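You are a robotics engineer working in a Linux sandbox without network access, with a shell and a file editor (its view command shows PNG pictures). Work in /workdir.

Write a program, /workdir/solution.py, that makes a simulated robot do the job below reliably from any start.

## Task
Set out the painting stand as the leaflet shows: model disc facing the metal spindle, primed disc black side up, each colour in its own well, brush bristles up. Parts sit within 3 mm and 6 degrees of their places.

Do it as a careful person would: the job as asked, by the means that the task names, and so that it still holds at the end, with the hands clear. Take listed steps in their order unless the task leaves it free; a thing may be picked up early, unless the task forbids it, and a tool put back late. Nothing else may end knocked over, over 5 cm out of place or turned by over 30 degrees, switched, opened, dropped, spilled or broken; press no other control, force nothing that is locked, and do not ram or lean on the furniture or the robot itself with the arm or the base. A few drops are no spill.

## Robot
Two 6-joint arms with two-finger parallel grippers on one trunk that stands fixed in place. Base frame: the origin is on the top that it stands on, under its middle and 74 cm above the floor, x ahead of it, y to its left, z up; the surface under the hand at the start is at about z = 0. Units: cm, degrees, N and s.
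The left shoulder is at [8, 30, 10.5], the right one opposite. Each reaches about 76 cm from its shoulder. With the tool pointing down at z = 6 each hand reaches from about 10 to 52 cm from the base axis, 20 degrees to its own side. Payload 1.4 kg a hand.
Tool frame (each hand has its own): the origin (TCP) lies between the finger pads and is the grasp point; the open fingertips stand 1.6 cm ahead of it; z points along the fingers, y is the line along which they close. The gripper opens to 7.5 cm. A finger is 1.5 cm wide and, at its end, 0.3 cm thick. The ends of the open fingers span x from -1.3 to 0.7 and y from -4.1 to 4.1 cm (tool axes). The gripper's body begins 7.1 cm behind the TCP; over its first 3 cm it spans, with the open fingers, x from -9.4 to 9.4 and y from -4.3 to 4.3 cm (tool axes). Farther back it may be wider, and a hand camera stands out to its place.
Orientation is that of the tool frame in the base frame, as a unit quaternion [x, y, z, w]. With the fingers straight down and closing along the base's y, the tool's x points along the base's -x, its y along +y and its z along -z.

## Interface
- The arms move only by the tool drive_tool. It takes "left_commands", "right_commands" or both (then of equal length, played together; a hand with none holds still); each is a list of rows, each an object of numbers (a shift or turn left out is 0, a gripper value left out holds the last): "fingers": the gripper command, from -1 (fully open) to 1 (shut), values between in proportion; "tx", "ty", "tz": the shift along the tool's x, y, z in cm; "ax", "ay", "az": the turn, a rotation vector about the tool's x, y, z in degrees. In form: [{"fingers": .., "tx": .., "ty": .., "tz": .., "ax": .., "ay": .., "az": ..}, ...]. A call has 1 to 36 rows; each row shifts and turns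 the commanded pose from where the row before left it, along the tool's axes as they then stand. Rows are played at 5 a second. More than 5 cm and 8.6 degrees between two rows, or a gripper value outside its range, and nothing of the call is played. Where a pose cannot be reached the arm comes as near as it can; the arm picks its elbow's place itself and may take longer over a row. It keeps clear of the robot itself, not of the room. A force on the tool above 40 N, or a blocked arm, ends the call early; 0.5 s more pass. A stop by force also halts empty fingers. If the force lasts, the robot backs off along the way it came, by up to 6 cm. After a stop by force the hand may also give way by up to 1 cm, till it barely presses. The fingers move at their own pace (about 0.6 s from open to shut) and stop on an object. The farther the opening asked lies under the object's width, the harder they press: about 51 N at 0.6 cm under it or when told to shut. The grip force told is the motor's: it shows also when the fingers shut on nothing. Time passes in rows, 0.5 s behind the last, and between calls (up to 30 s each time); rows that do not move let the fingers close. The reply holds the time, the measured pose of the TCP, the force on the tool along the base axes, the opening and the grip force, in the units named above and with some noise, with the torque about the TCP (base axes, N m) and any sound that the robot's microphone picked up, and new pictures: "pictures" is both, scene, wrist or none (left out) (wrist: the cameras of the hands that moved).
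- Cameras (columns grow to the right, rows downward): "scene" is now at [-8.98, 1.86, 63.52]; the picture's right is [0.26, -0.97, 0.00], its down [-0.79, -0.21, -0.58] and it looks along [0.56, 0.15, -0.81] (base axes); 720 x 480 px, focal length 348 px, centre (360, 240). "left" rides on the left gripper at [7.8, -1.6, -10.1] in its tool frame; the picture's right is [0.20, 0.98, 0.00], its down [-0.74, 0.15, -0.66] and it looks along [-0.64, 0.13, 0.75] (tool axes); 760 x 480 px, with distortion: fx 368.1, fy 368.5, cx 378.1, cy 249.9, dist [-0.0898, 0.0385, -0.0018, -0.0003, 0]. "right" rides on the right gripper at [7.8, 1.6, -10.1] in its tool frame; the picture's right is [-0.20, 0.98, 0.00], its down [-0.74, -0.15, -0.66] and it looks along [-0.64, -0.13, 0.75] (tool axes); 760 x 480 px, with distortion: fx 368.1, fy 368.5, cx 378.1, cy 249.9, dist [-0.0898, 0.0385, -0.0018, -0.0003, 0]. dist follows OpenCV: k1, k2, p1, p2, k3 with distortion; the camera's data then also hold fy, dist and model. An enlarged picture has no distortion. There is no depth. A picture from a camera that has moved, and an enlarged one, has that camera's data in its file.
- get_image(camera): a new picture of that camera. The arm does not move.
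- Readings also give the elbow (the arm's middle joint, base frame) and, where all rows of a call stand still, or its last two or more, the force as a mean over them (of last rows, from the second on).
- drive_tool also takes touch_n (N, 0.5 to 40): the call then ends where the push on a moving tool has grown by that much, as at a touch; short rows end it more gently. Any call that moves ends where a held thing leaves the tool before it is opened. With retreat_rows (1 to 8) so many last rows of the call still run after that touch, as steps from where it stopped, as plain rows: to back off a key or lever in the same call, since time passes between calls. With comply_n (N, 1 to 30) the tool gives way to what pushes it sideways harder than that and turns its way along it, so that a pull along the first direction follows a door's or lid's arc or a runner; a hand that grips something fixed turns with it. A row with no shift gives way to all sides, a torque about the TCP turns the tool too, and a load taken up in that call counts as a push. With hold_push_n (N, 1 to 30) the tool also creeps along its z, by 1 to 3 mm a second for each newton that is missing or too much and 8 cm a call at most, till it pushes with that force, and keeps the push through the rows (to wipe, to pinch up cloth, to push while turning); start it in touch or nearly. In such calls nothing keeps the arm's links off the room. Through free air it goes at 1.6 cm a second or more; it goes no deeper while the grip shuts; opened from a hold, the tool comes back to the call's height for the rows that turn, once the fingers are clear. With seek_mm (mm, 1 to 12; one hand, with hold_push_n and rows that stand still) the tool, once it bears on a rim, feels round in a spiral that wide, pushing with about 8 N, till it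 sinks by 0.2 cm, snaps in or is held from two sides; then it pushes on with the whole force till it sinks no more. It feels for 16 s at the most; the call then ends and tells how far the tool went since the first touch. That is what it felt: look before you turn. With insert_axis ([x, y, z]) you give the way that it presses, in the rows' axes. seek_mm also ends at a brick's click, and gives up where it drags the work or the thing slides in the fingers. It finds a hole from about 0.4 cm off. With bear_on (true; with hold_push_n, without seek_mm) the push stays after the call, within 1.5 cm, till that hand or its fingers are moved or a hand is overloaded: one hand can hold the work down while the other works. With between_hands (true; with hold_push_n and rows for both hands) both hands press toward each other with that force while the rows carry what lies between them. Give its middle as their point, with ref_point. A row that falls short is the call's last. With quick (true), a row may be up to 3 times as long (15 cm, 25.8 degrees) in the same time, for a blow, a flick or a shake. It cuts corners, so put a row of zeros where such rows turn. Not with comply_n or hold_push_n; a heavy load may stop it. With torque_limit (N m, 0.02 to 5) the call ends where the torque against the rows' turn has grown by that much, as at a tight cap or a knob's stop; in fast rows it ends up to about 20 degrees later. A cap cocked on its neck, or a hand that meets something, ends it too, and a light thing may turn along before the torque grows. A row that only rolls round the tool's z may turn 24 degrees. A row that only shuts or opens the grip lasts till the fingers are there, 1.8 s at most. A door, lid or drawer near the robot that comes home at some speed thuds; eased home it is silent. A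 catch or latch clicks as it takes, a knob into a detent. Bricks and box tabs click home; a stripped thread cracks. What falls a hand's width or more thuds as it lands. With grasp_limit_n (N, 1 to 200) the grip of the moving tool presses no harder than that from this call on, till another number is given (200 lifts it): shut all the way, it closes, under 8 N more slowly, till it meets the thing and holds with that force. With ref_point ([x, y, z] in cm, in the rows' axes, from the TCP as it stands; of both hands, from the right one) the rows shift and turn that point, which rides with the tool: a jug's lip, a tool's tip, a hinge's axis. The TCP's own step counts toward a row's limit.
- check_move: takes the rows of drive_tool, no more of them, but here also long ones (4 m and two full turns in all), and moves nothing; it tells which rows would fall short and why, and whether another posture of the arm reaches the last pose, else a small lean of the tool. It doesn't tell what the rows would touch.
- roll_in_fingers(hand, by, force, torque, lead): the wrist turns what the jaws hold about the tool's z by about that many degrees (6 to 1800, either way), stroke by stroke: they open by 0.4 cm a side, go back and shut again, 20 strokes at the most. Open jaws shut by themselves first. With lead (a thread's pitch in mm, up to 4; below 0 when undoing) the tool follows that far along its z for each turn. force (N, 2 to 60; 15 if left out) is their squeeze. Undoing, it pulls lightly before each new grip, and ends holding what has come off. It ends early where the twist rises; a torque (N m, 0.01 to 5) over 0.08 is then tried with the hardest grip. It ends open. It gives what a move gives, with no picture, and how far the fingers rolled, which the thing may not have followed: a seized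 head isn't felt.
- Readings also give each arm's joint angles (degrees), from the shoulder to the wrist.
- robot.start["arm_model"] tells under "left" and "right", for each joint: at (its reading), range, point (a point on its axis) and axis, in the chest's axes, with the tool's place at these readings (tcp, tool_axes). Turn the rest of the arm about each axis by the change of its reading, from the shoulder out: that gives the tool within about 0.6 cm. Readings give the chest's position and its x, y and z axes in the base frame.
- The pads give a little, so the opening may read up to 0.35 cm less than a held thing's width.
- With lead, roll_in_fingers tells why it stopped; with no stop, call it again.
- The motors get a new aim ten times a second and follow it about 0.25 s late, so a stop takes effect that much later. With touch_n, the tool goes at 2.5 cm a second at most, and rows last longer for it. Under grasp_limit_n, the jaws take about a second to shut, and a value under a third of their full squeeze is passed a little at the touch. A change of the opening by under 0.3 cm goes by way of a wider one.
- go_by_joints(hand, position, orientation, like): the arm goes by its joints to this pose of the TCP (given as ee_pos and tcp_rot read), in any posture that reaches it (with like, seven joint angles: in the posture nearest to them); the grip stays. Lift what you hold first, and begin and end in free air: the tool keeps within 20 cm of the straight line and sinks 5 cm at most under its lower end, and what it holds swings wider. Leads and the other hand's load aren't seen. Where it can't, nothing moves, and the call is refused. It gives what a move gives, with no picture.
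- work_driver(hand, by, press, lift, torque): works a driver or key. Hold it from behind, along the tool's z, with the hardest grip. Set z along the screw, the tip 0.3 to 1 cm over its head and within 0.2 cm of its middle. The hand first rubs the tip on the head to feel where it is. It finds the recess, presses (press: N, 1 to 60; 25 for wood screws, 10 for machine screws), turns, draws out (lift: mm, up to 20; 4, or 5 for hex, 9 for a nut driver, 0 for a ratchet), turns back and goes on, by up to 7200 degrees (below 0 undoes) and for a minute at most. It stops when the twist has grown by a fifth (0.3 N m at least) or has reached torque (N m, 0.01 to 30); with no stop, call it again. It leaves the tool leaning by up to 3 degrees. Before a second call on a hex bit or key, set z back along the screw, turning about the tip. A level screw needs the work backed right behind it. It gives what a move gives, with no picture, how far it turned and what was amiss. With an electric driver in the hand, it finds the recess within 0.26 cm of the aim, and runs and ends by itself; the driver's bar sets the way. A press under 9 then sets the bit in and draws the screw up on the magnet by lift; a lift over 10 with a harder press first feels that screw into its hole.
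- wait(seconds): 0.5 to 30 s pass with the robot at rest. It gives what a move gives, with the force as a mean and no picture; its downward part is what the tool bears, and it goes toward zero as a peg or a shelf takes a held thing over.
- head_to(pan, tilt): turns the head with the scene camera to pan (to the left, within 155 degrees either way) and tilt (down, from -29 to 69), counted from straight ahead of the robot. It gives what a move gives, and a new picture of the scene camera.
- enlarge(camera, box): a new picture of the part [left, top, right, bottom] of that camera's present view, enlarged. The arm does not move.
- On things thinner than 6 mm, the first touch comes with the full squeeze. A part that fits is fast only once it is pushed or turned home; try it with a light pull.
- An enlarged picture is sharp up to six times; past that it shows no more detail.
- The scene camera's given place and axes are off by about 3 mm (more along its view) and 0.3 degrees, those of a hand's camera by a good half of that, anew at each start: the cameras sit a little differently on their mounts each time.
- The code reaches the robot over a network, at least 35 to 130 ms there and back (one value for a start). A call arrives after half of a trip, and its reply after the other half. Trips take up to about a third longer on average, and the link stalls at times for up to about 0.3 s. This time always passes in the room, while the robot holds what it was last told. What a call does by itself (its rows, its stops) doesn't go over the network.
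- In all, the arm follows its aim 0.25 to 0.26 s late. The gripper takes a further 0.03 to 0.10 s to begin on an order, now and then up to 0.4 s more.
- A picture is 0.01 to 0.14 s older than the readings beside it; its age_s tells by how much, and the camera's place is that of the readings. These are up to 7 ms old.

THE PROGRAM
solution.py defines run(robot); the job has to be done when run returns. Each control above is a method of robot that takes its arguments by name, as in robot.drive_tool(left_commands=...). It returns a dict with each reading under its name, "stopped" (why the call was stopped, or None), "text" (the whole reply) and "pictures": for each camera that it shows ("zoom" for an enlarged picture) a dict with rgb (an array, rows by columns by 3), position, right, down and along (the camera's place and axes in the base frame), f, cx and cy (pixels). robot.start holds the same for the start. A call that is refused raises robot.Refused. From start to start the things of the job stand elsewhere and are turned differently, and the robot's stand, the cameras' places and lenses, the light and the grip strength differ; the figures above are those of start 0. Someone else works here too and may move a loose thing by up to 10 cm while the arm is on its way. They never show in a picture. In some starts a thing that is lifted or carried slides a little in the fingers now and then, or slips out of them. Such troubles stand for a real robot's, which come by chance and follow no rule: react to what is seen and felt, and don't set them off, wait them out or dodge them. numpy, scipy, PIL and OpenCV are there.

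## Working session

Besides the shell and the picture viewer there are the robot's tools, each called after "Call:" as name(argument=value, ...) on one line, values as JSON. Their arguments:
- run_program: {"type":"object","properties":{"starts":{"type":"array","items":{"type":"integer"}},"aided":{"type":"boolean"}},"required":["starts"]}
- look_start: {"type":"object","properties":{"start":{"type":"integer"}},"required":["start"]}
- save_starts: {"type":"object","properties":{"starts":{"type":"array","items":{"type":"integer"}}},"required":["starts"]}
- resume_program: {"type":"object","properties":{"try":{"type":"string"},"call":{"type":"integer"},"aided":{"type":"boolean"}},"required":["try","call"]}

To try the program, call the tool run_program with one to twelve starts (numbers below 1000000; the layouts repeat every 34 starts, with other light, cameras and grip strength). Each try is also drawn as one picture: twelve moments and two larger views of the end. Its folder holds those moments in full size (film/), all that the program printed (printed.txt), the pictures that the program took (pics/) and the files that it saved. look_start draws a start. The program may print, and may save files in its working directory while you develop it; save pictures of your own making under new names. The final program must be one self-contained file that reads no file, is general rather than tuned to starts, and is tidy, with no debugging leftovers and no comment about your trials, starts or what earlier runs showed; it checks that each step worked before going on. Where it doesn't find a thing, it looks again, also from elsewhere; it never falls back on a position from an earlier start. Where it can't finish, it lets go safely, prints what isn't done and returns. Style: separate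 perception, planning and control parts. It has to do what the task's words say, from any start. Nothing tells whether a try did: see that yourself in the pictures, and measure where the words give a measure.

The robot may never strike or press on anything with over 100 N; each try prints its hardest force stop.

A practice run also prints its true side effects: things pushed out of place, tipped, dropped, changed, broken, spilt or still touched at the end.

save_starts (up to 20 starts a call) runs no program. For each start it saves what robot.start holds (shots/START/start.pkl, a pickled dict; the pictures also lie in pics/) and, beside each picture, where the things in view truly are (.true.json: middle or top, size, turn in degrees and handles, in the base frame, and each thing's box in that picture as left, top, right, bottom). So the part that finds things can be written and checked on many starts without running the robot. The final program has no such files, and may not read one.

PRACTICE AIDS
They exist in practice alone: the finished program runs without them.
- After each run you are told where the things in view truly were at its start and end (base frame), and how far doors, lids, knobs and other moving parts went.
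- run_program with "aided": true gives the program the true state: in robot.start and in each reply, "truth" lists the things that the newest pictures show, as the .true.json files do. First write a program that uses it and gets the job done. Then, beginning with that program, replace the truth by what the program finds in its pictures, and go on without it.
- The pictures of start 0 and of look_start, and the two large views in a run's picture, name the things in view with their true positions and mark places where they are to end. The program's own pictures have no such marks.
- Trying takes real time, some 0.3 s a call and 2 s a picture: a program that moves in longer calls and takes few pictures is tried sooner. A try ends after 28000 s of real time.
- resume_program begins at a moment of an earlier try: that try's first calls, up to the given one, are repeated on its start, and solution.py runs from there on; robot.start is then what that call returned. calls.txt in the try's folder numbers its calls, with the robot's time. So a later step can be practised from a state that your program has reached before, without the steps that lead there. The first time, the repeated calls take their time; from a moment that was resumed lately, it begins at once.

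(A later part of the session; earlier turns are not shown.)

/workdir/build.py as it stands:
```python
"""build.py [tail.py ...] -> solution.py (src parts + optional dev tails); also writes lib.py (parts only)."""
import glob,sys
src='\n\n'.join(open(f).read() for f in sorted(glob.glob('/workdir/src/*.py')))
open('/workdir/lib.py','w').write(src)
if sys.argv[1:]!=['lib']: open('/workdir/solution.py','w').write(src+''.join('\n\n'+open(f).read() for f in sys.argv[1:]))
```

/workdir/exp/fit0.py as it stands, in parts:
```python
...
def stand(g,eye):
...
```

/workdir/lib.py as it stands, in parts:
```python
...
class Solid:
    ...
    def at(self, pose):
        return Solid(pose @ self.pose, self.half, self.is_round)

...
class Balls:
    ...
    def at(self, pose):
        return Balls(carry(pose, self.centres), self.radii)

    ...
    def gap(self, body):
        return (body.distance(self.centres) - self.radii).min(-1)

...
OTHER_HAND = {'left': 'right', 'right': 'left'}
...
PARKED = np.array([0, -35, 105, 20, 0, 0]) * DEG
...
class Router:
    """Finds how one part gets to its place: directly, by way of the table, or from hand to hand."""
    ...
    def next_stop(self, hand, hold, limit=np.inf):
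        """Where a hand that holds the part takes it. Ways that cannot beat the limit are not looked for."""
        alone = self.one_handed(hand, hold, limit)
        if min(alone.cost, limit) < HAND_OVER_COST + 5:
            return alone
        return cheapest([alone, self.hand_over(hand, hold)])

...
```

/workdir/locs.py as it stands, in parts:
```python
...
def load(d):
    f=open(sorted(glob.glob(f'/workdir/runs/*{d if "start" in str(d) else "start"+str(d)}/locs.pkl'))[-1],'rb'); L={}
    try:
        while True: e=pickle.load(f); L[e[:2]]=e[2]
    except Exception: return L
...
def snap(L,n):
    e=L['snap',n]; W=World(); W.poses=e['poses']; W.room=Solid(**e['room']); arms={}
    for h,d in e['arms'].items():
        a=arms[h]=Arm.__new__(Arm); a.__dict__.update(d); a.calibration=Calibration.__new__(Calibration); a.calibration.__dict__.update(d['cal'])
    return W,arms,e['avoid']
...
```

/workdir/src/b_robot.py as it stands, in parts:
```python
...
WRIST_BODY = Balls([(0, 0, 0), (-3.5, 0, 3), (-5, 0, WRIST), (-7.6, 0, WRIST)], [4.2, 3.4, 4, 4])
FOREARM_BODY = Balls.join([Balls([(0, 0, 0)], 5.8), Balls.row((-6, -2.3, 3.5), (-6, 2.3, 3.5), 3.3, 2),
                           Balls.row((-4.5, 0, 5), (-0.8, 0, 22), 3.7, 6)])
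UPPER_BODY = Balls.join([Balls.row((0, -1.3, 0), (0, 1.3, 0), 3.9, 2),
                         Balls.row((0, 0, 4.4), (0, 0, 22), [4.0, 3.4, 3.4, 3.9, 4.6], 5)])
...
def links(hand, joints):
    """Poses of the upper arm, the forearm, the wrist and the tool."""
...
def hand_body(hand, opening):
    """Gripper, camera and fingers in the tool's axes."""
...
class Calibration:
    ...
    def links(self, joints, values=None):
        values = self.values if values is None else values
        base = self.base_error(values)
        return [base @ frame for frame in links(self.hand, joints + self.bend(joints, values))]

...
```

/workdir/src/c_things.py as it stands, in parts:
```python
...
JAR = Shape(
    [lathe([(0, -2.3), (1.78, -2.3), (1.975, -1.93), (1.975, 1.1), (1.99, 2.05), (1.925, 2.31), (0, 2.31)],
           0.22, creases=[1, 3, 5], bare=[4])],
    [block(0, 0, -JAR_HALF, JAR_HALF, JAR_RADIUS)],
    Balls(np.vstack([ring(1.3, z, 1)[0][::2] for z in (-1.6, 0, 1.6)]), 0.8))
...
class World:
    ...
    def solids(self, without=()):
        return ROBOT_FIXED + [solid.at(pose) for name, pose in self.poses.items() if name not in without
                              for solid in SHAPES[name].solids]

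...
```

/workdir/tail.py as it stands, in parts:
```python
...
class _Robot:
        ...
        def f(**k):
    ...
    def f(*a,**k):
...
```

View /workdir/v/m.png

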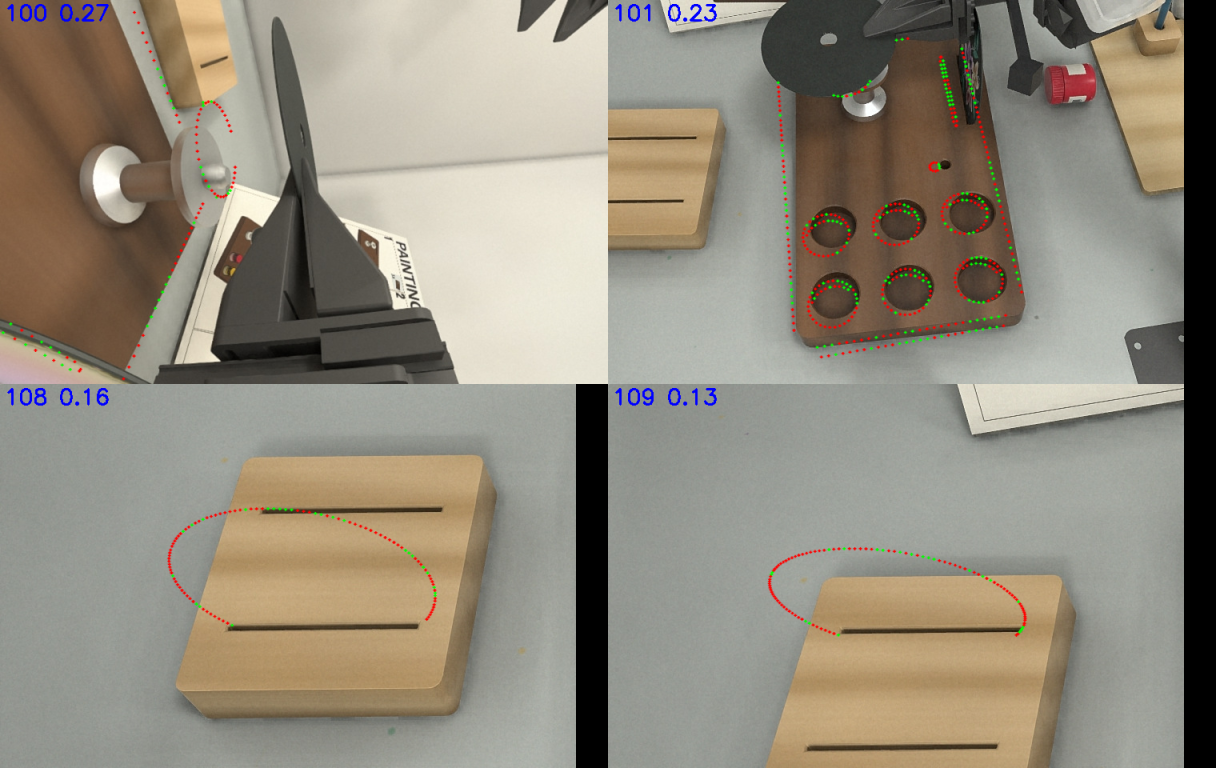

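```bash
cd /workdir && sed -n 128,180p runs/012_start37/log.txt | cut -c1-200; sed -n 385,437p runs/012_start37/log.txt | grep -v "loc[0-9]" | cut -c1-200
```

```text
 66  153   glide -> [33.9 -9.12 10.95] err [0.03 0.06 -0.01] 0.1 0.02 TRUE-est [-0.11 -0.04 0.07] tilt 89/90
 67  154   glide -> [33.9 -9.12 10.5] err [0.04 -0.02 0.14] 0.1 0.02 TRUE-est [-0.11 0.04 0.07] tilt 89/90
 67  154   release
 68  154    glide -> [33.94 -9.14 10.64] err [0.02 -0.02 0.01] 0.0 0.02
 70  157   glide -> [31.28 -9.23 13.34] err [0.07 -0.05 0.05] 0.2 3.22
 71  161 follow -> right 1 [1 -35 105 20 1 0] lag [0.01 0.13 -0.01] 3.22
 73  161   loc74 disc head q 0.99 sh 0.75 obj 0.14 1.1 cam 0.00 0.0
 74  161   loc75 disc head q 0.99 sh 0.75 obj 0.14 1.2 cam 0.00 0.0
 75  161   loc76 disc head q 0.99 sh 0.73 obj 0.23 3.1 cam 0.00 0.0
 76  161   loc77 disc head q 0.13 sh 0.73 obj 0.90 9.2 cam 0.00 0.0
 76  161  find -> model disc None
 77  161   loc78 disc head q 1.00 sh 0.73 obj 0.07 0.0 cam 0.00 0.0
 77  161  find -> primed disc [28.11 21.91 7.1] [-0.99 0.15 0.05]
 78  161   loc79 disc head q 1.00 sh 0.75 obj 0.14 1.0 cam 0.00 0.0
 79  161   loc80 disc head q 1.00 sh 0.75 obj 0.15 1.2 cam 0.00 0.0
 80  161   loc81 disc head q 1.00 sh 0.73 obj 0.23 3.1 cam 0.00 0.0
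 81  161   loc82 disc head q 0.06 sh 0.69 obj 1.31 13.0 cam 0.00 0.0
 81  161  find -> model disc None
 81  161 survey -> missing ['model disc']
 83  161   loc83 disc head q 0.99 sh 0.73 obj 0.23 3.1 cam 0.00 0.0
 84  161   loc84 disc head q 0.12 sh 0.67 obj 1.13 8.0 cam 0.01 0.0
 84  161  find -> model disc None
 85  161   loc85 disc head q 0.99 sh 0.73 obj 0.23 3.1 cam 0.00 0.0
 86  161   loc86 disc head q 0.10 sh 0.69 obj 0.97 8.7 cam 0.00 0.0
 86  161  find -> model disc None
 86  161 survey -> missing ['model disc']
 87  168 follow -> left 1 [-35 0 75 40 0 0] lag [-0.01 0.15 0.01] 7.5
 89  168   loc87 disc head q 1.00 sh 0.73 obj 0.23 3.1 cam 0.00 0.0
 90  168   loc88 disc head q 0.08 sh 0.68 obj 1.02 7.4 cam 0.00 0.0
 90  168  find -> model disc None
 91  168   loc89 disc head q 0.99 sh 0.73 obj 0.23 3.1 cam 0.00 0.0
 92  168   loc90 disc head q 0.09 sh 0.69 obj 1.08 9.3 cam 0.00 0.0
 92  168  find -> model disc None
 92  168 survey -> missing ['model disc']
 93  173 follow -> left 1 [0 0 75 60 0 0] lag [0.02 -0.2 0.01] 7.5
 94  176 follow -> right 1 [0 0 75 60 0 0] lag [0.1 0.02 0.28] 3.22
 97  177   loc91 disc head q 1.00 sh 0.61 obj 0.27 3.1 cam 0.00 0.0
 98  177   loc92 disc head q 0.06 sh 0.67 obj 1.33 11.5 cam 0.00 0.0
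 98  177  find -> model disc None
 99  177   loc93 disc head q 1.00 sh 0.61 obj 0.27 3.1 cam 0.00 0.0
100  177   loc94 disc head q 0.10 sh 0.67 obj 1.29 12.1 cam 0.00 0.0
100  177  find -> model disc None
100  177 survey -> missing ['model disc']
103  183 follow -> left 1 [0 -35 105 20 0 0] lag [-0.01 0.05 0.07] 7.5
104  186 follow -> right 1 [1 -35 104 21 1 0] lag [0.01 0.1 0.11] 3.22
107  187   loc95 disc head q 1.00 sh 0.44 obj 0.22 3.1 cam 0.00 0.0
108  187   loc96 disc head q 0.12 sh 0.69 obj 0.87 8.3 cam 0.00 0.0
108  187  find -> model disc None
109  187   loc97 disc head q 1.00 sh 0.44 obj 0.22 3.1 cam 0.00 0.0
110  187   loc98 disc head q 0.05 sh 0.70 obj 1.14 10.2 cam 0.00 0.0
110  187  find -> model disc None
110  187 survey -> missing ['model disc']
112  190 pick_up primed disc ======== real 234
230  342 pick_up green ======== real 441
230  342  first_stop -> 2.5 right [42.28 -45.07 3.17]
230  342  grip right
232  349   follow -> right 1 [-20 26 78 68 0 -22] lag [0.11 0.1 0.16] 5.66
234  351   glide -> [41.46 -45.21 8.87] err [-0.03 0.07 0.1] 0.3 5.66
235  352   glide -> [42.26 -45.21 4.44] err [-0.02 -0.06 0.12] 0.1 5.66
236  353   truth green [42.2, -45.2, 3.2] 53.0 0
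236  353  grip -> width 3.86
237  355  glide -> [42.21 -45.28 9.92] err [-0.09 -0.08 -0.11] 0.3 3.86 TRUE-est [0.22 0.03 0.02] tilt 0/0
237  355 carry_on
237  355  put_down 1.6 right [22.72 -0.3 3.65]
238  361    truth stand [27.9, 1.9, 4.9] -172.0 0
238  361    truth model disc [37.0, -3.9, 6.9] -172.0 94
238  361    truth white [23.0, -5.2, 3.7] 43.0 0
238  361    truth blue [16.5, -6.0, 3.7] 106.0 0
238  361   follow -> right 2 [62 17 88 66 3 -6] lag [0.32 -0.25 0.2] 3.86
241  366   follow -> right 1 [1 -35 105 20 1 0] lag [0.02 0.11 0.15] 3.86
243  366    find -> stand [28.14 1.83 -0.01] [-0. 0. 1.]
244  366    find -> holder [31.44 21.51 -0.05] [-0. -0. 1.]
246  366    find -> model disc None
248  366    find -> primed disc None
250  366    find -> white [22.95 -5.27 4.22] [-0.01 0. 1.] off [0.27 -0.04 0.57]
251  366    find -> blue [16.57 -6.06 4.04] [-0.01 0. 1.] off [0.11 -0.1 0.38]
252  366    find -> brush [40.65 -32.97 9.73] [0.01 -0.01 1.]
254  366    find -> model disc None
256  366    find -> primed disc None
256  366   survey -> missing ['model disc', 'primed disc']
256  366   SETBACK the stand is not where it was
256  366 carry_on
```

```bash
cd /workdir
for s in 50; do grep -n "SETBACK\|====\|truth\|REPLY" runs/012_start$s/log.txt | cut -c1-200 | head -70; done
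```

```text
98: 51  125 pick_up model disc ======== real 143
133: 69  151    truth model disc [35.4, 8.3, 6.9] 176.0 94
141: 74  156 pick_up primed disc ======== real 181
151: 83  171   REPLY drive_tool ['right hand out of reach, approached as far as the arm can: row 1 (row 1: the arm would meet the other arm; short by 0.5 cm and 0.0 degrees)']
152: 85  172   SETBACK the right arm fell short
155: 86  173    REPLY drive_tool ['right hand out of reach, approached as far as the arm can: row 1 (row 1: the arm would meet the other arm; short by 0.5 cm and 1.0 degrees)']
156: 88  175    SETBACK the right arm fell short
159: 89  182    truth twin disc holder [43.1, 34.4, 1.6] -127.0 0
160: 89  182    truth painting stand leaflet [60.0, 12.7, 13.3] -94.0 0
206:108  203 pick_up white ======== real 242
246:130  240 pick_up blue ======== real 280
285:151  273 pick_up green ======== real 314
329:175  309 pick_up violet ======== real 354
372:201  354 pick_up red ======== real 399
414:225  393 pick_up yellow ======== real 441
450:243  426 pick_up yellow ======== real 481
496:269  462 pick_up brush ======== real 522
530:287  497   SETBACK the brush met something on its way down
555:296  505   SETBACK the brush met something on its way down
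579:304  512   SETBACK the brush met something on its way down
606:315  523    truth brush [26.1, 11.5, 9.4] 177.0 4
```

```bash
cd /workdir && sed -n 141,190p runs/012_start50/log.txt | cut -c1-200; ls runs/012_start50/film; sed -n 440,452p runs/012_start50/log.txt | cut -c1-200;  sed -n 496,610p runs/012_start50/log.txt | grep -v "loc[0-9]* brush" | cut -c1-170
```

```text
 74  156 pick_up primed disc ======== real 181
 74  156  first_stop -> 5.7 right [26.54 38.83 7.18]
 74  156  grip right
 76  164   follow -> right 1 [70 46 59 11 -14 -2] lag [0.09 -0.08 0.41] 3.24
 77  164   loc77 disc hand q 0.99 sh 0.75 obj 0.07 0.4 cam 0.02 0.1
 78  166   glide -> [26.17 32.41 10.92] err [-0.03 -0.07 0.11] 0.2 3.24
 79  167   glide -> [26.28 34.65 9.62] err [-0.05 0.07 0.17] 0.5 3.24
 80  168   glide -> [26.28 34.65 9.62] err [0.22 -0.07 -0.22] 0.2 3.24
 81  168   glide -> [26.28 34.65 9.62] err [-0.07 -0.03 0.06] 0.2 3.24
 82  170  grip -> width 0.03
 83  171   REPLY drive_tool ['right hand out of reach, approached as far as the arm can: row 1 (row 1: the arm would meet the other arm; short by 0.5 cm and 0.0 degrees)']
 85  172   SETBACK the right arm fell short
 85  172 carry_on
 85  172  put_down 4.1 right [34.98 18.16 8.55]
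 86  173    REPLY drive_tool ['right hand out of reach, approached as far as the arm can: row 1 (row 1: the arm would meet the other arm; short by 0.5 cm and 1.0 degrees)']
 88  175    SETBACK the right arm fell short
 88  175 carry_on
 88  175  put_down 4.1 right [34.98 18.16 8.55]
 89  182    truth twin disc holder [43.1, 34.4, 1.6] -127.0 0
 89  182    truth painting stand leaflet [60.0, 12.7, 13.3] -94.0 0
 89  182   follow -> right 3 [79 34 120 -67 69 95] lag [0.27 -0.07 0.15] 0.03
 90  182   loc78 stand hand q 0.94 sh 0.22 obj 0.00 0.0 cam 0.22 0.3
 90  182   measure_hold 0.03
 91  182    loc79 disc hand q 0.96 sh 0.63 obj 0.06 0.3 cam 0.02 0.0
 91  182    loc80 disc head q 0.98 sh 0.89 obj 0.06 0.1 cam 0.17 0.1
 91  182    loc81 disc head q 0.99 sh 0.89 obj 0.10 0.3 cam 0.10 0.0
 91  182    loc82 disc hand q 0.97 sh 0.63 obj 0.01 0.2 cam 0.02 0.0
 91  182    loc83 disc hand q 0.97 sh 0.63 obj 0.10 0.6 cam 0.01 0.0
 91  182    loc84 disc head q 0.98 sh 0.89 obj 0.08 2.2 cam 0.15 0.1
 91  182    loc85 disc head q 0.99 sh 0.89 obj 0.17 2.1 cam 0.05 0.0
 91  182    loc86 disc hand q 0.97 sh 0.63 obj 0.01 0.5 cam 0.02 0.1
 91  182    loc87 disc hand q 0.98 sh 0.63 obj 0.28 2.7 cam 0.02 0.0
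 91  182    loc88 disc head q 0.98 sh 0.89 obj 0.10 0.2 cam 0.15 0.1
 91  182    loc89 disc head q 0.99 sh 0.89 obj 0.21 6.9 cam 0.03 0.0
 91  182    loc90 disc hand q 0.98 sh 0.63 obj 0.02 0.6 cam 0.02 0.1
 91  182   measure_hold -> slid [-0.09 0. 0.04 -0.11 -0. 0.15] drift [0.09 -0.05 0.03] TRUE-est [-0.01 0.02 -0.05] tilt 0/0
 92  185   glide -> [30.06 17.32 10.79] err [0.09 -0.05 -0.17] 0.4 0.03 TRUE-est [-0.04 0. -0.03] tilt 0/0
 93  186   glide -> [30.06 17.32 10.14] err [0.04 -0.03 -0.03] 0.2 0.03 TRUE-est [0.01 0.1 -0.01] tilt 0/0
 94  188   glide -> [30.06 17.32 8.74] err [-0.05 -0.01 0.22] 0.5 0.03 TRUE-est [0.1 0.07 0.03] tilt 0/0
 95  189   glide -> [30.06 17.32 8.79] err [0.11 -0.08 0.15] 0.4 0.03 TRUE-est [-0.06 0.15 -0.04] tilt 0/0
 96  190   glide -> [30.06 17.32 8.79] err [-0.09 0.05 0.11] 0.1 0.03 TRUE-est [0.04 0.01 -0.01] tilt 0/0
 97  190   glide -> [30.06 17.32 8.79] err [0.08 -0.07 -0.13] 0.1 0.03 TRUE-est [-0.13 0.13 0.04] tilt 0/0
 98  191   glide -> [30.06 17.32 8.79] err [-0.1 0.03 -0.09] 0.2 0.03 TRUE-est [0.05 0.02 -0.09] tilt 0/0
 99  192   glide -> [30.06 17.32 8.34] err [-0.02 -0.01 0.17] 0.2 0.03 TRUE-est [-0.03 0.08 0.08] tilt 0/0
 99  192   release
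100  193    glide -> [30.04 17.31 8.51] err [-0.02 -0.02 0.08] 0.2 0.03
102  195   glide -> [26.55 16.54 8.59] err [-0.01 0.06 -0.25] 0.2 3.24
103  203 follow -> right 2 [0 -35 105 20 0 0] lag [0.04 0.02 -0.04] 3.24
104  203   loc91 leaflet head q 0.84 sh 1.00 obj 6.55 32.1 cam 0.00 0.0
104  203   loc92 leaflet head q 0.25 sh 0.81 obj 9.46 48.6 cam 0.00 0.0
00_0s.png
01_27s.png
02_55s.png
03_104s.png
04_141s.png
05_195s.png
06_240s.png
07_309s.png
08_393s.png
09_462s.png
10_515s.png
11_534s.png
235  411   measure_hold -> slid [-0.01 -0.01 -0. -0.3 0.17 -0.05] drift [0.07 -0.04 0.06] TRUE-est [-0. 0.04 -0.07] tilt 1/1
236  416   glide -> [14.26 -7.56 3.73] err [-0.01 0.06 0.02] 0.4 3.86 TRUE-est [-0.05 -0.05 -0.07] tilt 1/0
237  418   glide -> [14.26 -7.56 3.28] err [0.06 0.08 0.23] 0.4 3.86 TRUE-est [-0.12 0.02 -0.03] tilt 1/0
237  418   release
238  418    glide -> [14.32 -7.47 3.51] err [-0.04 -0.05 0.01] 0.1 3.86
240  421   glide -> [15.28 -7.75 8.93] err [0.03 -0.07 -0.2] 0.2 5.67
241  426 follow -> right 1 [0 -35 105 20 0 0] lag [0. 0.06 -0.2] 5.67
243  426   loc194 jar head q 0.88 sh 1.00 obj 0.25 0.6 cam 0.00 0.0
243  426  find -> yellow [14.32 -7.48 2.54] [-0.01 0. 1.]
243  426 survey -> missing []
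243  426 pick_up yellow ======== real 481
243  426  first_stop -> 3.7 left [14.32 -7.48 2.54]
243  426  grip left
269  462 pick_up brush ======== real 522
269  462  first_stop -> 1.7 right [40.25 -12.98 9.74]
269  462  grip right
271  472   follow -> right 1 [-1 14 99 65 -44 90] lag [0.03 -0.06 -0.05] 3.56
273  473   glide -> [40.25 -15.5 14.74] err [-0.02 -0.12 -0.21] 0.3 3.56
274  474   glide -> [40.24 -13.02 12.26] err [-0.05 -0.02 -0.12] 0.2 3.56
275  476  grip -> width 0.76
276  477  glide -> [40.17 -13.05 15.76] err [-0.06 -0.01 -0.14] 0.0 0.76 TRUE-est [-0.06 0.05 -0.02] tilt 0/0
276  477 carry_on
276  477  put_down 1.0 right [26.41 11.34 9.34]
278  488   follow -> right 3 [85 33 70 69 45 -90] lag [0.02 -0.05 0.08] 0.76
279  488   loc213 stand hand q 0.89 sh 0.21 obj 0.00 0.0 cam 0.05 0.2
279  488   measure_hold 0.76
280  488   measure_hold -> slid [0.11 0. 0.03 -0.18 -0.32 -0.18] drift [-0.02 -0.03 0.02] TRUE-est [0.07 -0.03 0.11] tilt 0/0
281  491   glide -> [26.28 11.35 14.88] err [-0.04 0.01 -0.03] 0.3 0.76 TRUE-est [0.1 -0.04 0.09] tilt 0/0
282  492   glide -> [26.28 11.35 14.23] err [0.01 -0.09 -0.03] 0.3 0.76 TRUE-est [0.06 0.07 0.04] tilt 0/0
283  492   glide -> [26.28 11.35 14.23] err [-0.04 0.05 -0.09] 0.3 0.76 TRUE-est [0.1 -0.07 0.1] tilt 0/0
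284  493   glide -> [26.28 11.35 14.23] err [0.09 0. -0.01] 0.3 0.76 TRUE-est [0.05 -0.03 0.02] tilt 1/0
285  494   glide -> [26.28 11.35 14.23] err [-0.02 0.09 -0.02] 0.3 0.76 TRUE-est [0.07 -0.02 0.03] tilt 1/0
286  496   glide -> [26.28 11.35 12.83] err [0. -0.07 0.85] 0.8 0.76 TRUE-est [0.03 0.02 0.06] tilt 1/1
287  497   glide -> [26.28 11.35 15.28] err [0.12 -0.19 -0.07] 0.4 0.76 TRUE-est [-0.08 0.07 0.13] tilt 1/0
287  497   SETBACK the brush met something on its way down
287  497 carry_on
287  497  put_down 1.0 right [26.41 11.34 9.34]
288  497   loc226 stand hand q 0.80 sh 0.22 obj 0.00 0.0 cam 0.08 0.2
288  497   measure_hold 0.76
289  497   measure_hold -> slid [0.03 0. 0.04 -0.07 -0.65 -0.07] drift [-0.06 0.01 0.05] TRUE-est [-0.05 0.02 0.19] tilt 1/1
290  499   glide -> [26.23 11.35 14.89] err [-0.04 -0.1 0.06] 0.4 0.76 TRUE-est [0.09 -0.11 -0.] tilt 1/0
291  500   glide -> [26.23 11.35 14.24] err [-0.04 -0.06 0.09] 0.2 0.76 TRUE-est [0.19 -0.07 -0.08] tilt 1/0
292  501   glide -> [26.23 11.35 14.24] err [0.09 -0.14 -0.01] 0.2 0.76 TRUE-est [0.06 0.02 0.02] tilt 1/0
293  502   glide -> [26.23 11.35 14.24] err [-0.04 0.1 0.] 0.1 0.76 TRUE-est [0.2 -0.13 0.01] tilt 1/0
294  502   glide -> [26.23 11.35 14.24] err [0.08 -0.09 -0.25] 0.4 0.76 TRUE-est [-0.03 -0.02 -0.04] tilt 1/0
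295  504   glide -> [26.23 11.35 12.84] err [-0.24 0.05 0.58] 0.3 0.76 TRUE-est [0.09 -0.08 0.03] tilt 1/0
296  505   glide -> [26.23 11.35 15.29] err [-0.07 0.01 -0.11] 0.4 0.76 TRUE-est [-0.07 -0.02 -0.03] tilt 1/0
296  505   SETBACK the brush met something on its way down
296  505 carry_on
296  505  put_down 1.0 right [26.41 11.34 9.34]
297  505   loc239 stand hand q 0.85 sh 0.22 obj 0.00 0.0 cam 0.11 0.2
297  505   measure_hold 0.76
298  505   measure_hold -> slid [-0. -0. 0.03 -0.07 -0.29 -0.07] drift [-0.09 0. -0.04] TRUE-est [-0.03 -0.01 0.1] tilt 1/1
299  507   glide -> [26.38 11.35 14.91] err [-0.1 0.01 0.23] 0.1 0.76 TRUE-est [-0.01 0.06 0.13] tilt 1/0
300  508   glide -> [26.38 11.35 14.26] err [-0.11 0.06 0.08] 0.2 0.76 TRUE-est [-0.01 0.02 0.23] tilt 1/0
301  509   glide -> [26.38 11.35 14.26] err [-0.07 -0.03 -0.08] 0.2 0.76 TRUE-est [-0.04 0.01 0.09] tilt 1/0
302  510   glide -> [26.38 11.35 14.26] err [-0.02 0.02 0.06] 0.2 0.76 TRUE-est [-0. 0.05 0.15] tilt 1/0
303  511   glide -> [26.38 11.35 12.86] err [-0.1 0.03 0.81] 0.8 0.76 TRUE-est [-0.05 0.05 0.2] tilt 1/1
304  512   glide -> [26.38 11.35 15.31] err [0.09 -0.05 0.12] 0.2 0.76 TRUE-est [-0.11 0.02 0.14] tilt 1/0
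304  512   SETBACK the brush met something on its way down
304  512 carry_on
304  512  put_down 1.0 right [26.41 11.34 9.34]
305  512   loc252 stand hand q 0.86 sh 0.20 obj 0.00 0.0 cam 0.09 0.2
305  512   measure_hold 0.76
306  512   measure_hold -> slid [0.02 -0.01 0.09 0.28 -0.6 0.29] drift [-0.08 -0. -0.01] TRUE-est [-0.16 -0.01 0.15] tilt 1/1
307  514   glide -> [25.97 11.34 14.95] err [0.13 -0.05 0.19] 0.3 0.76 TRUE-est [0.09 -0.09 0.17] tilt 1/0
308  515   glide -> [25.97 11.34 14.3] err [0.05 -0.1 0.02] 0.3 0.76 TRUE-est [0.08 -0.04 0.19] tilt 1/0
309  517   glide -> [25.97 11.34 12.9] err [-0.01 0.02 0.27] 0.3 0.76 TRUE-est [0.03 -0.06 0.14] tilt 1/0
310  518   glide -> [26.14 11.34 12.] err [-0.03 -0.01 0.25] 0.4 0.76 TRUE-est [-0.11 -0.02 0.16] tilt 1/0
311  519   glide -> [26.14 11.34 12.] err [-0.01 -0.02 -0.1] 0.3 0.76 TRUE-est [-0.03 -0.01 0.11] tilt 1/0
312  520   glide -> [26.14 11.34 12.] err [-0.02 -0.01 -0.01] 0.2 0.76 TRUE-est [-0.13 -0.02 0.22] tilt 1/0
313  521   glide -> [26.14 11.34 11.55] err [-0.02 0.01 0.19] 0.2 0.76 TRUE-est [-0.02 -0.03 0.17] tilt 1/0
313  521   release
314  522    glide -> [26.12 11.35 11.74] err [-0.04 -0.03 -0.1] 0.1 0.76
315  523    truth brush [26.1, 11.5, 9.4] 177.0 4
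316  524   glide -> [22.84 11.5 14.71] err [-0.02 -0.1 -0.15] 0.3 3.65
317  533 follow -> right 2 [0 -35 106 20 0 0] lag [-0.04 -0.04 -0.16] 3.65
319  533  find -> brush [25.93 11.44 9.34] [-0.06 0.01 1.] off [0.48 -0.07 -0.]
```

```bash
cd /workdir
grep -n "SETBACK\|====\|truth\|REPLY" runs/012_start58/log.txt | cut -c1-200 | head -30; n=$(grep -n "slipped" runs/012_start58/log.txt | head -1 | cut -d: -f1); sed -n $((n-14)),$((n+22))p runs/012_start58/log.txt | cut -c1-180; echo; n=$(grep -n "missed the red" runs/012_start54/log.txt | head -1 | cut -d: -f1); sed -n $((n-12)),$((n+16))p runs/012_start54/log.txt | cut -c1-180; grep -n "red" runs/012_start54/log.txt | head -5 | cut -c1-200
```

```text
97: 51  116 pick_up model disc ======== real 136
145: 80  157 pick_up primed disc ======== real 187
183:102  192    truth primed disc [27.5, 7.8, 8.6] 43.0 0
194:107  199 pick_up white ======== real 240
205:115  217    REPLY drive_tool ['heard: thud', 'stopped in row 16 (right hand): the held thing left the tool; the commanded pose is now the measured one']
206:116  218    SETBACK the white slipped out of the fingers
214:119  222 pick_up white ======== real 263
224:128  238   truth white [49.9, 7.0, 2.0] -76.0 90
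255:143  263    SETBACK the right hand does not get to its aim
314:171  310 pick_up blue ======== real 370
317:173  316    truth blue [38.1, -30.6, 2.3] -33.0 0
320:174  316   SETBACK the blue is not where it was
329:178  320 pick_up blue ======== real 384
365:196  355 pick_up blue ======== real 420
401:215  384     truth blue [18.6, 28.0, 3.7] 57.0 0
408:220  391 pick_up green ======== real 458
452:246  427 pick_up violet ======== real 498
491:268  458    truth violet [25.0, 28.0, 3.7] 178.0 0
500:273  465 pick_up red ======== real 538
538:293  502 pick_up red ======== real 578
547:301  515   truth red [13.9, -7.8, 2.3] 148.0 0
583:319  540 pick_up yellow ======== real 624
592:327  553   truth yellow [27.0, -32.3, 2.3] -156.0 0
594:328  555   REPLY drive_tool ['left hand out of reach, approached as far as the arm can: row 6 (row 6: the arm would meet the other arm; short by 0.4 cm and 0.0 degrees)']
627:344  582 pick_up brush ======== real 678
665:365  611    truth brush [20.3, 16.0, 9.4] -91.0 0
107  199  find -> primed disc [27.65 7.97 8.6] [-0. -0. 1.] off [0.05 0.02 0.04]
107  199 survey -> missing []
107  199 pick_up white ======== real 240
107  199  first_stop -> 3.3 right [48.86 -11.05 2.38]
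107  199  grip right
109  207   follow -> right 1 [17 30 77 57 -24 -55] lag [-0.07 -0.19 0.13] 5.7
110  207   loc95 white hand q 0.82 sh 1.00 obj 0.13 0.2 cam 0.05 0.1
111  208   glide -> [48.32 -13.32 7.44] err [-0.15 0.02 0.07] 0.2 5.7
112  210   glide -> [48.92 -11.14 3.55] err [-0.11 0.04 -0.02] 0.3 5.7
113  211  grip -> width 3.87
114  213  glide -> [48.8 -11.14 8.86] err [-0.08 -0. -0.23] 0.0 3.87 TRUE-est [0.15 0.07 -0.07] tilt 0/0
114  213 carry_on
114  213  put_down 2.1 right [18.67 21.65 3.67]
115  217    REPLY drive_tool ['heard: thud', 'stopped in row 16 (right hand): the held thing left the tool; the commanded pose is now the measured one']
116  218    SETBACK the white slipped out of the fingers
117  222 follow -> right 1 [0 -35 105 20 0 0] lag [-0.07 -0.05 0.02] 0.0
119  222   loc96 white head q 0.85 sh 1.00 obj 0.54 112.6 cam 0.00 0.0
119  222   loc97 white head q 0.86 sh 1.00 obj 0.01 0.1 cam 0.00 0.0
119  222   loc98 white head q 0.74 sh 1.00 obj 0.24 4.3 cam 0.00 0.0
119  222   loc99 white head q 0.45 sh 1.00 obj 0.24 0.0 cam 0.00 0.0
119  222  find -> white [49.81 7.37 2.28] [-0.97 -0.25 -0.02]
119  222 survey -> missing []
119  222 pick_up white ======== real 263
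119  222  first_stop -> 14.5 left [49.81 7.37 2.28]
119  222  grip left
121  232   follow -> left 1 [-30 42 55 69 -10 -44] lag [-0.21 -0.03 0.23] 5.72
122  232   loc100 white hand q 0.88 sh 1.00 obj 0.26 0.8 cam 0.04 0.1
123  234   glide -> [47.78 6.72 6.81] err [-0.27 0.06 -0.11] 0.5 5.72
124  235   glide -> [49.04 7.05 2.51] err [-0.23 -0.04 -0.07] 0.4 5.72
125  236   glide -> [49.04 7.05 2.51] err [-0.15 -0.02 -0.04] 0.2 5.72
126  236   glide -> [49.04 7.05 2.51] err [-0.15 -0.02 -0.03] 0.2 5.72
127  237   glide -> [49.04 7.05 2.51] err [-0.04 0.01 0.14] 0.3 5.72
128  238   truth white [49.9, 7.0, 2.0] -76.0 90
128  238  grip -> width 3.87
129  240  glide -> [49.09 7.05 8.08] err [0.03 -0.02 0.19] 0.2 3.87 TRUE-est [0.13 -0.01 -0.15] tilt 90/92
129  240 carry_on
129  240  hand_over 10.0 left [42.26 12.53 15.24] handover

230  394 survey -> missing []
230  394 pick_up red ======== real 455
230  394  first_stop -> 2.4 right [-0.1 -52.01 2.31]
230  394  grip right
232  401   follow -> right 1 [-97 -5 116 66 -1 -64] lag [-0.03 -0.05 0.01] 5.68
233  401   loc205 jar hand q 0.80 sh 1.00 obj 0.24 0.2 cam 0.08 0.2
234  402   glide -> [-0.08 -52.22 8.02] err [0.06 -0.07 0.] 0.3 5.68
235  404    truth red [6.1, -54.4, 2.3] 144.0 0
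235  404   glide -> [-0.07 -52.24 3.52] err [-0.13 0.04 0.03] 0.1 5.68
236  405   release
237  406    glide -> [-0.18 -52.19 3.47] err [-0.05 0.03 0.01] 0.0 0.0
239  409   glide -> [-0.25 -52.17 8.98] err [-0.05 0.1 0.03] 0.3 5.72
239  409   SETBACK the fingers missed the red
240  414 follow -> right 1 [0 -35 105 20 0 0] lag [-0.12 -0.1 0.02] 5.72
241  414 survey -> missing []
241  414 pick_up red ======== real 469
241  414  first_stop -> 2.5 right [-0.1 -52.01 2.31]
241  414  grip right
243  422   follow -> right 1 [-111 1 111 66 -1 26] lag [-0.11 -0.06 -0.12] 5.72
244  422   loc206 jar hand q 0.00 sh 1.00 obj 0.00 0.0 cam 0.00 0.0
244  422   SETBACK the red is not where it was
245  428 follow -> right 1 [0 -35 105 20 0 0] lag [0. -0.05 0.07] 5.72
246  428 survey -> missing []
246  428 pick_up red ======== real 481
246  428  first_stop -> 2.5 right [-0.1 -52.01 2.31]
246  428  grip right
248  435   follow -> right 1 [-111 1 111 66 -1 26] lag [-0.03 0.01 0.] 5.72
249  435   loc207 jar hand q 0.00 sh 1.00 obj 0.00 0.0 cam 0.00 0.0
249  435   SETBACK the red is not where it was
55: 18   11   find -> red None
69: 24   11   find -> red None
70: 24   11  survey -> missing ['white', 'green', 'red']
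77: 29   11   find -> red None
84: 33   11   find -> red None
```

```bash
cd /workdir && export OMP_NUM_THREADS=1 && python3 build.py lib && cat > a15.py <<'E'
from locs import *
L=load(50); W,arms,av=snap(L,74)
def rep(hand,q,w):
    o=OTHER_HAND[hand]; fo=links(o,PARKED); f=links(hand,q)
    parts=lambda h,f,w:dict(up=UPPER_BODY.at(f[0]),fore=FOREARM_BODY.at(f[1]),wrist=WRIST_BODY.at(f[2]),hand=hand_body(h,w).at(f[3]))
    A,B=parts(hand,f,w),parts(o,fo,7.5)
    r=sorted((round(float(a.gap(b)),1),i,j) for i,a in A.items() for j,b in B.items())[:3]; print(np.degrees(q).round(),r)
q=np.radians([70,46,59,11,-14,-2.]); rep('right',q,3.2)
W,arms,av=snap(L,85); rep('right',arms['right'].joints,0)
print([f[:3,3].round() for f in links('left',PARKED)])
E
python3 a15.py; grep -h "slid \[" runs/01[02]_start*/log.txt | awk '{s=$0; sub(/.*slid \[/,"",s); sub(/\].*/,"",s); split(s,a," "); if (a[1]^2+a[3]^2>0.09 || a[4]^2+a[5]^2+a[6]^2>6) print}' | cut -c1-170; grep -h "out of reach" runs/01[02]_start*/log.txt | cut -c1-220; grep -n "check_move" -r exp_tail.py exp/*.py e1.py | head -5
```

```text
[ 70.  46.  59.  11. -14.  -2.] [(0.1, 'wrist', 'hand'), (4.2, 'hand', 'hand'), (9.7, 'hand', 'up')]
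[ 71.  57.  43.  17. -13.  -2.] [(-1.9, 'wrist', 'hand'), (5.7, 'hand', 'hand'), (9.2, 'hand', 'up')]
[array([ 8., 30., 10.]), array([-7., 30., 32.]), array([14., 30., 46.]), array([38., 30., 42.])]
 64  158   measure_hold -> slid [0.36 0.01 0.1 0.09 -0. -0.05] drift [-0.03 -0.01 0.01] TRUE-est [0.12 0.04 0.05] tilt 90/90
257  440   measure_hold -> slid [-0.01 -0. 0.34 -0.23 3.36 -0.09] drift [0.01 -0.01 -0.03] TRUE-est [-0.04 -0.02 0.06] tilt 4/3
398  639   measure_hold -> slid [0.1 0. 0.34 -0.67 -1.74 0.38] drift [0.02 -0.01 0.01] TRUE-est [-0.04 0.02 0.51] tilt 1/2
252  432   measure_hold -> slid [0.27 0. -0.31 0.14 -0.54 -0.08] drift [0.05 0.02 -0.01] TRUE-est [0.31 -0.07 0.03] tilt 2/1
280  483   measure_hold -> slid [0.91 -0.03 -0.05 -0.56 -5.84 0.32] drift [-0.05 -0.03 -0.05] TRUE-est [0.47 0.34 0.44] tilt 0/6
112  227    REPLY drive_tool ['left hand out of reach, approached as far as the arm can: row 3 (row 3: the arm would meet the other arm; short by 1.0 cm and 0.0 degrees)']
124  246    REPLY drive_tool ['left hand out of reach, approached as far as the arm can: row 4 (row 4: the arm would meet the other arm; short by 0.7 cm and 0.0 degrees)']
126  248    REPLY drive_tool ['left hand out of reach, approached as far as the arm can: row 1 (row 1: the arm would meet the other arm; short by 1.1 cm and 1.0 degrees)']
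128  250    REPLY drive_tool ['left hand out of reach, approached as far as the arm can: row 1 (row 1: the arm would meet the other arm; short by 1.2 cm and 0.0 degrees)']
130  251    REPLY drive_tool ['left hand out of reach, approached as far as the arm can: row 1 (row 1: the arm would meet the other arm; short by 1.2 cm and 0.0 degrees)']
140  269    REPLY drive_tool ['left hand out of reach, approached as far as the arm can: row 2 (row 2: the arm would meet the other arm; short by 0.8 cm and 1.0 degrees)']
142  271    REPLY drive_tool ['left hand out of reach, approached as far as the arm can: row 1 (row 1: the arm would meet the other arm; short by 1.1 cm and 0.0 degrees)']
 83  171   REPLY drive_tool ['right hand out of reach, approached as far as the arm can: row 1 (row 1: the arm would meet the other arm; short by 0.5 cm and 0.0 degrees)']
 86  173    REPLY drive_tool ['right hand out of reach, approached as far as the arm can: row 1 (row 1: the arm would meet the other arm; short by 0.5 cm and 1.0 degrees)']
328  555   REPLY drive_tool ['left hand out of reach, approached as far as the arm can: row 6 (row 6: the arm would meet the other arm; short by 0.4 cm and 0.0 degrees)']
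exp_tail.py:14:            try: r=robot.check_move(right_commands=[dict(zip(ROW_KEYS,s)) for s in steps.tolist()])
```

```bash
cd /workdir && cat exp_tail.py | cut -c1-220; ls runs/011_start4; grep -l "slid \[0.91\|slid \[0.27 0. -0.31\|slid \[0.1 0. 0.34" runs/01[02]_start*/log.txt; cat a14.py | cut -c1-200
```

```text
import pickle as _pk
def run(robot):
    arms={h:Arm(robot,h) for h in SIDES}; D=[]
    for arm in arms.values(): arm.follow([RAISED,PARKED])
    a=arms['right']; rng=np.random.default_rng(0); Q=random_postures(1500000); Q=Q[steerable(Q)&(joint_room(Q).min(1)>3*DEG)]; T=tool_pose('right',Q)
    for tag,c,n in (('other',(6,30),60),('own',(6,-30),50),('post',(0,0),30)):
        d=T[:,:2,3]-c; ok=np.flatnonzero((norm(d)<(9 if tag!='own' else 11))&(T[:,2,3]>3)&(T[:,2,3]<7)&(T[:,2,2]<-.6)&(d[:,0]>0))
        k=0
        for i in ok:
            out=unit(np.r_[unit(d[i]),rng.uniform(0,.5)]); P=shift(*(np.arange(29,-1,-1)[:,None]*.45*out).T)@T[i]; q=joints_for('right',P)
            if (joint_room(q).min()<0) or not steerable(q).all(): continue
            P=np.concatenate([tool_pose('right',np.array([RAISED+[q[0,0]*f,0,0,0,0,0] for f in(0,.3,.6)]+[(RAISED*[0,1,1,1,1,1]+q[0]*[1.8,1,1,1,1,1])/2])),P])
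            steps=between(np.array([a.command,*P[:-1]]),P)/np.repeat([1,DEG],3)
            try: r=robot.check_move(right_commands=[dict(zip(ROW_KEYS,s)) for s in steps.tolist()])
            except robot.Refused as e: continue
            D.append((tag,q,r['text'])); k+=1
            if k>=n: break
    _pk.dump(D,open('d.pkl','wb'))
calls.txt
d.pkl
film
film.png
pics
printed.txt
solution.py
runs/010_start2/log.txt
runs/010_start23/log.txt
runs/012_start40/log.txt
from dev import *
import re
D=pickle.load(open('runs/011_start4/d.pkl','rb')); G={}
other=arm_body(links('left',PARKED))
for tag,q,t in D:
    m=re.search(r'short: row (\d+).*would meet.*short by ([\d.]+) cm and ([\d.]+)',t)
    if not m or int(m[1])<6 or float(m[2])>1.5: continue
    i=int(m[1])-5-float(m[2])/.45; qq=np.array([np.interp(i,range(30),x) for x in q.T])
    fr=links('right',qq); b=Balls.join([hand_body('right',7.5).at(fr[3]),WRIST_BODY.at(fr[2])])
    G.setdefault(tag,[]).append([b.gap(ROBOT_FIXED[0]),min(b.gap(s) for s in ROBOT_FIXED[2:4]),min(b.gap(s) for s in ROBOT_FIXED[4:]),b.gap(other if tag!='own' else UPPER_BODY.at(fr[0]))])
for tag in G:
    g=np.array(G[tag]); o=np.argsort(g.min(1)); print(tag,' '.join(f"{'PpCU'[r.argmin()]}{r.min():.1f}" for r in g[o]))
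```

```bash
cd /workdir && sed -n 228,300p runs/012_start58/log.txt | grep -v "   loc[0-9]* white" | cut -c1-170 | head -48; grep -n "" runs/010_start23/log.txt | grep -B16 -A3 "slid \[0.91" | cut -c1-150
```

```text
129  240  hand_over 10.0 left [42.26 12.53 15.24] handover
130  246   follow -> left 1 [-4 16 97 54 47 -75] lag [-0.1 -0.1 -0.05] 3.87
131  246   measure_hold 3.87
132  246   measure_hold -> slid [-0.03 0.02 0.03 -0.01 2.03 -0.05] drift [-0.15 -0.05 -0.05] TRUE-est [0.2 0.01 -0.09] tilt 38/37
132  246   grip right
134  254    follow -> right 1 [62 16 90 24 41 60] lag [-0.1 0. -0.03] 5.72
136  255    glide -> [37.58 10.95 18.14] err [-0.19 0.05 -0.1] 0.2 5.72
137  257    glide -> [41.4 11.92 15.96] err [-1.42 0.27 0.86] 2.5 5.72
138  258    glide -> [41.4 11.92 15.96] err [-1.09 0.41 0.65] 1.9 5.72
139  259    glide -> [41.4 11.92 15.96] err [-0.98 0.44 0.66] 1.9 5.72
140  260    glide -> [41.4 11.92 15.96] err [-1.01 0.49 0.61] 1.9 5.72
140  260    release
141  261     glide -> [40.39 12.42 16.57] err [-0.43 0.09 0.14] 0.9 5.72
143  263    glide -> [35.42 11.09 19.39] err [-0.02 -0.02 -0.18] 0.3 5.72
143  263    SETBACK the right hand does not get to its aim
143  263 carry_on
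143  263  hand_over 10.0 left [42.24 12.5 15.19] handover
144  263   measure_hold 3.87
145  263   measure_hold -> slid [-0.06 -0. 0. -0.04 0.29 -0.13] drift [0. 0. 0.] TRUE-est [0.52 0.53 -0.41] tilt 39/37
145  263   grip right
147  272    follow -> right 1 [62 16 89 25 40 60] lag [-0.21 0.03 -0.04] 5.72
149  274    glide -> [38.05 11.24 17.92] err [-0.02 -0.06 -0.08] 0.2 5.72
150  275    glide -> [41.88 12.28 15.79] err [-0.04 -0.02 -0.15] 0.4 5.72
151  276    glide -> [41.88 12.28 15.79] err [0.01 -0.02 -0.11] 0.2 5.72
152  278   grip -> width 3.87
152  278   release
153  278    glide -> [41.72 12.42 16.17] err [0.32 0.26 -0.2] 1.0 3.87
155  281   glide -> [41.24 16.49 19.73] err [-0.12 -0.08 -0.03] 0.4 5.68
156  287   follow -> left 2 [0 -35 105 21 0 -1] lag [-0.08 -0.08 -0.17] 5.68
156  287 carry_on
156  287  put_down 1.8 right [18.67 21.65 3.67]
157  292   follow -> right 2 [77 43 52 55 2 2] lag [0.21 -0.05 0.21] 3.87
158  292   loc127 stand hand q 0.94 sh 0.54 obj 0.00 0.0 cam 0.04 0.1
158  292   measure_hold 3.87
159  292   measure_hold -> slid [-0.14 0.02 -0.01 0.58 -0.13 -0.33] drift [-0.04 0.04 0.02] TRUE-est [0.12 0.1 -0.09] tilt 0/1
```

```bash
cd /workdir && grep -n "slid \[0.91" runs/01[02]_start*/log.txt | cut -c1-60; sed -n 228,285p runs/012_start58/log.txt | grep "^13[25].*loc\|^14[58].*loc" | cut -c1-100; cat > a15.py <<'E'
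from locs import *
L=load(58); W,arms,av=snap(L,129); a=arms['left']
s=Router(W,arms,'white',av).next_stop('left',a.hold); print(a.hold.round(2)); print(s.partner.round(2))
g=hand_body('left',3.9).at(a.hold); t=hand_body('right',5.7).at(s.partner); print(t.gap(g), t.gap(JAR.solids[0]), t.gap(hand_body('left',5.7).at(a.hold)))
E
python3 a15.py
```

```text
runs/012_start40/log.txt:513:280  483   measure_hold -> slid
132  246    loc101 white hand q 0.83 sh 0.85 obj 0.05 2.1 cam 0.04 0.1
132  246    loc102 white head q 0.90 sh 0.82 obj 0.06 0.2 cam 0.24 0.1
132  246    loc103 white head q 0.87 sh 0.83 obj 0.09 1.2 cam 0.19 0.1
132  246    loc104 white hand q 0.80 sh 0.85 obj 0.07 0.6 cam 0.08 0.1
132  246    loc105 white hand q 0.90 sh 0.85 obj 0.09 3.2 cam 0.01 0.0
132  246    loc106 white head q 0.83 sh 0.83 obj 0.05 0.4 cam 0.33 0.2
132  246    loc107 white head q 0.91 sh 0.83 obj 0.18 1.9 cam 0.21 0.0
132  246    loc108 white hand q 0.87 sh 0.85 obj 0.18 0.6 cam 0.07 0.0
132  246    loc109 white hand q 0.90 sh 0.85 obj 0.09 3.2 cam 0.01 0.0
132  246    loc110 white head q 0.83 sh 0.83 obj 0.05 0.4 cam 0.33 0.2
132  246    loc111 white head q 0.91 sh 0.82 obj 0.20 1.9 cam 0.22 0.0
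132  246    loc112 white hand q 0.87 sh 0.85 obj 0.20 0.6 cam 0.07 0.1
135  254    loc113 white hand q 0.94 sh 0.74 obj 0.14 0.7 cam 0.05 0.0
145  263    loc114 white hand q 0.90 sh 0.85 obj 0.05 0.3 cam 0.04 0.0
145  263    loc115 white head q 0.00 sh 0.00 obj 0.00 0.0 cam 0.00 0.0
145  263    loc116 white head q 0.00 sh 0.00 obj 0.00 0.0 cam 0.00 0.0
145  263    loc117 white hand q 0.90 sh 0.85 obj 0.05 0.3 cam 0.04 0.0
145  263    loc118 white hand q 0.89 sh 0.85 obj 0.08 0.5 cam 0.02 0.0
145  263    loc119 white head q 0.00 sh 0.00 obj 0.00 0.0 cam 0.00 0.0
145  263    loc120 white head q 0.00 sh 0.00 obj 0.00 0.0 cam 0.00 0.0
145  263    loc121 white hand q 0.89 sh 0.85 obj 0.08 0.5 cam 0.02 0.0
145  263    loc122 white hand q 0.89 sh 0.85 obj 0.09 0.5 cam 0.02 0.0
145  263    loc123 white head q 0.00 sh 0.00 obj 0.00 0.0 cam 0.00 0.0
145  263    loc124 white head q 0.00 sh 0.00 obj 0.00 0.0 cam 0.00 0.0
145  263    loc125 white hand q 0.89 sh 0.85 obj 0.09 0.5 cam 0.02 0.0
148  272    loc126 white hand q 0.84 sh 0.67 obj 0.56 1.9 cam 0.17 0.1
[[-0.   -1.   -0.    0.  ]
 [-0.26  0.   -0.97  0.46]
 [ 0.97  0.   -0.26  0.96]
 [ 0.    0.    0.    1.  ]]
[[-0.87  0.    0.5   0.  ]
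 [ 0.    1.    0.    0.  ]
 [-0.5   0.   -0.87  1.25]
 [ 0.    0.    0.    1.  ]]
0.2735620578687059 0.851400160424504 1.1352463674235462
```

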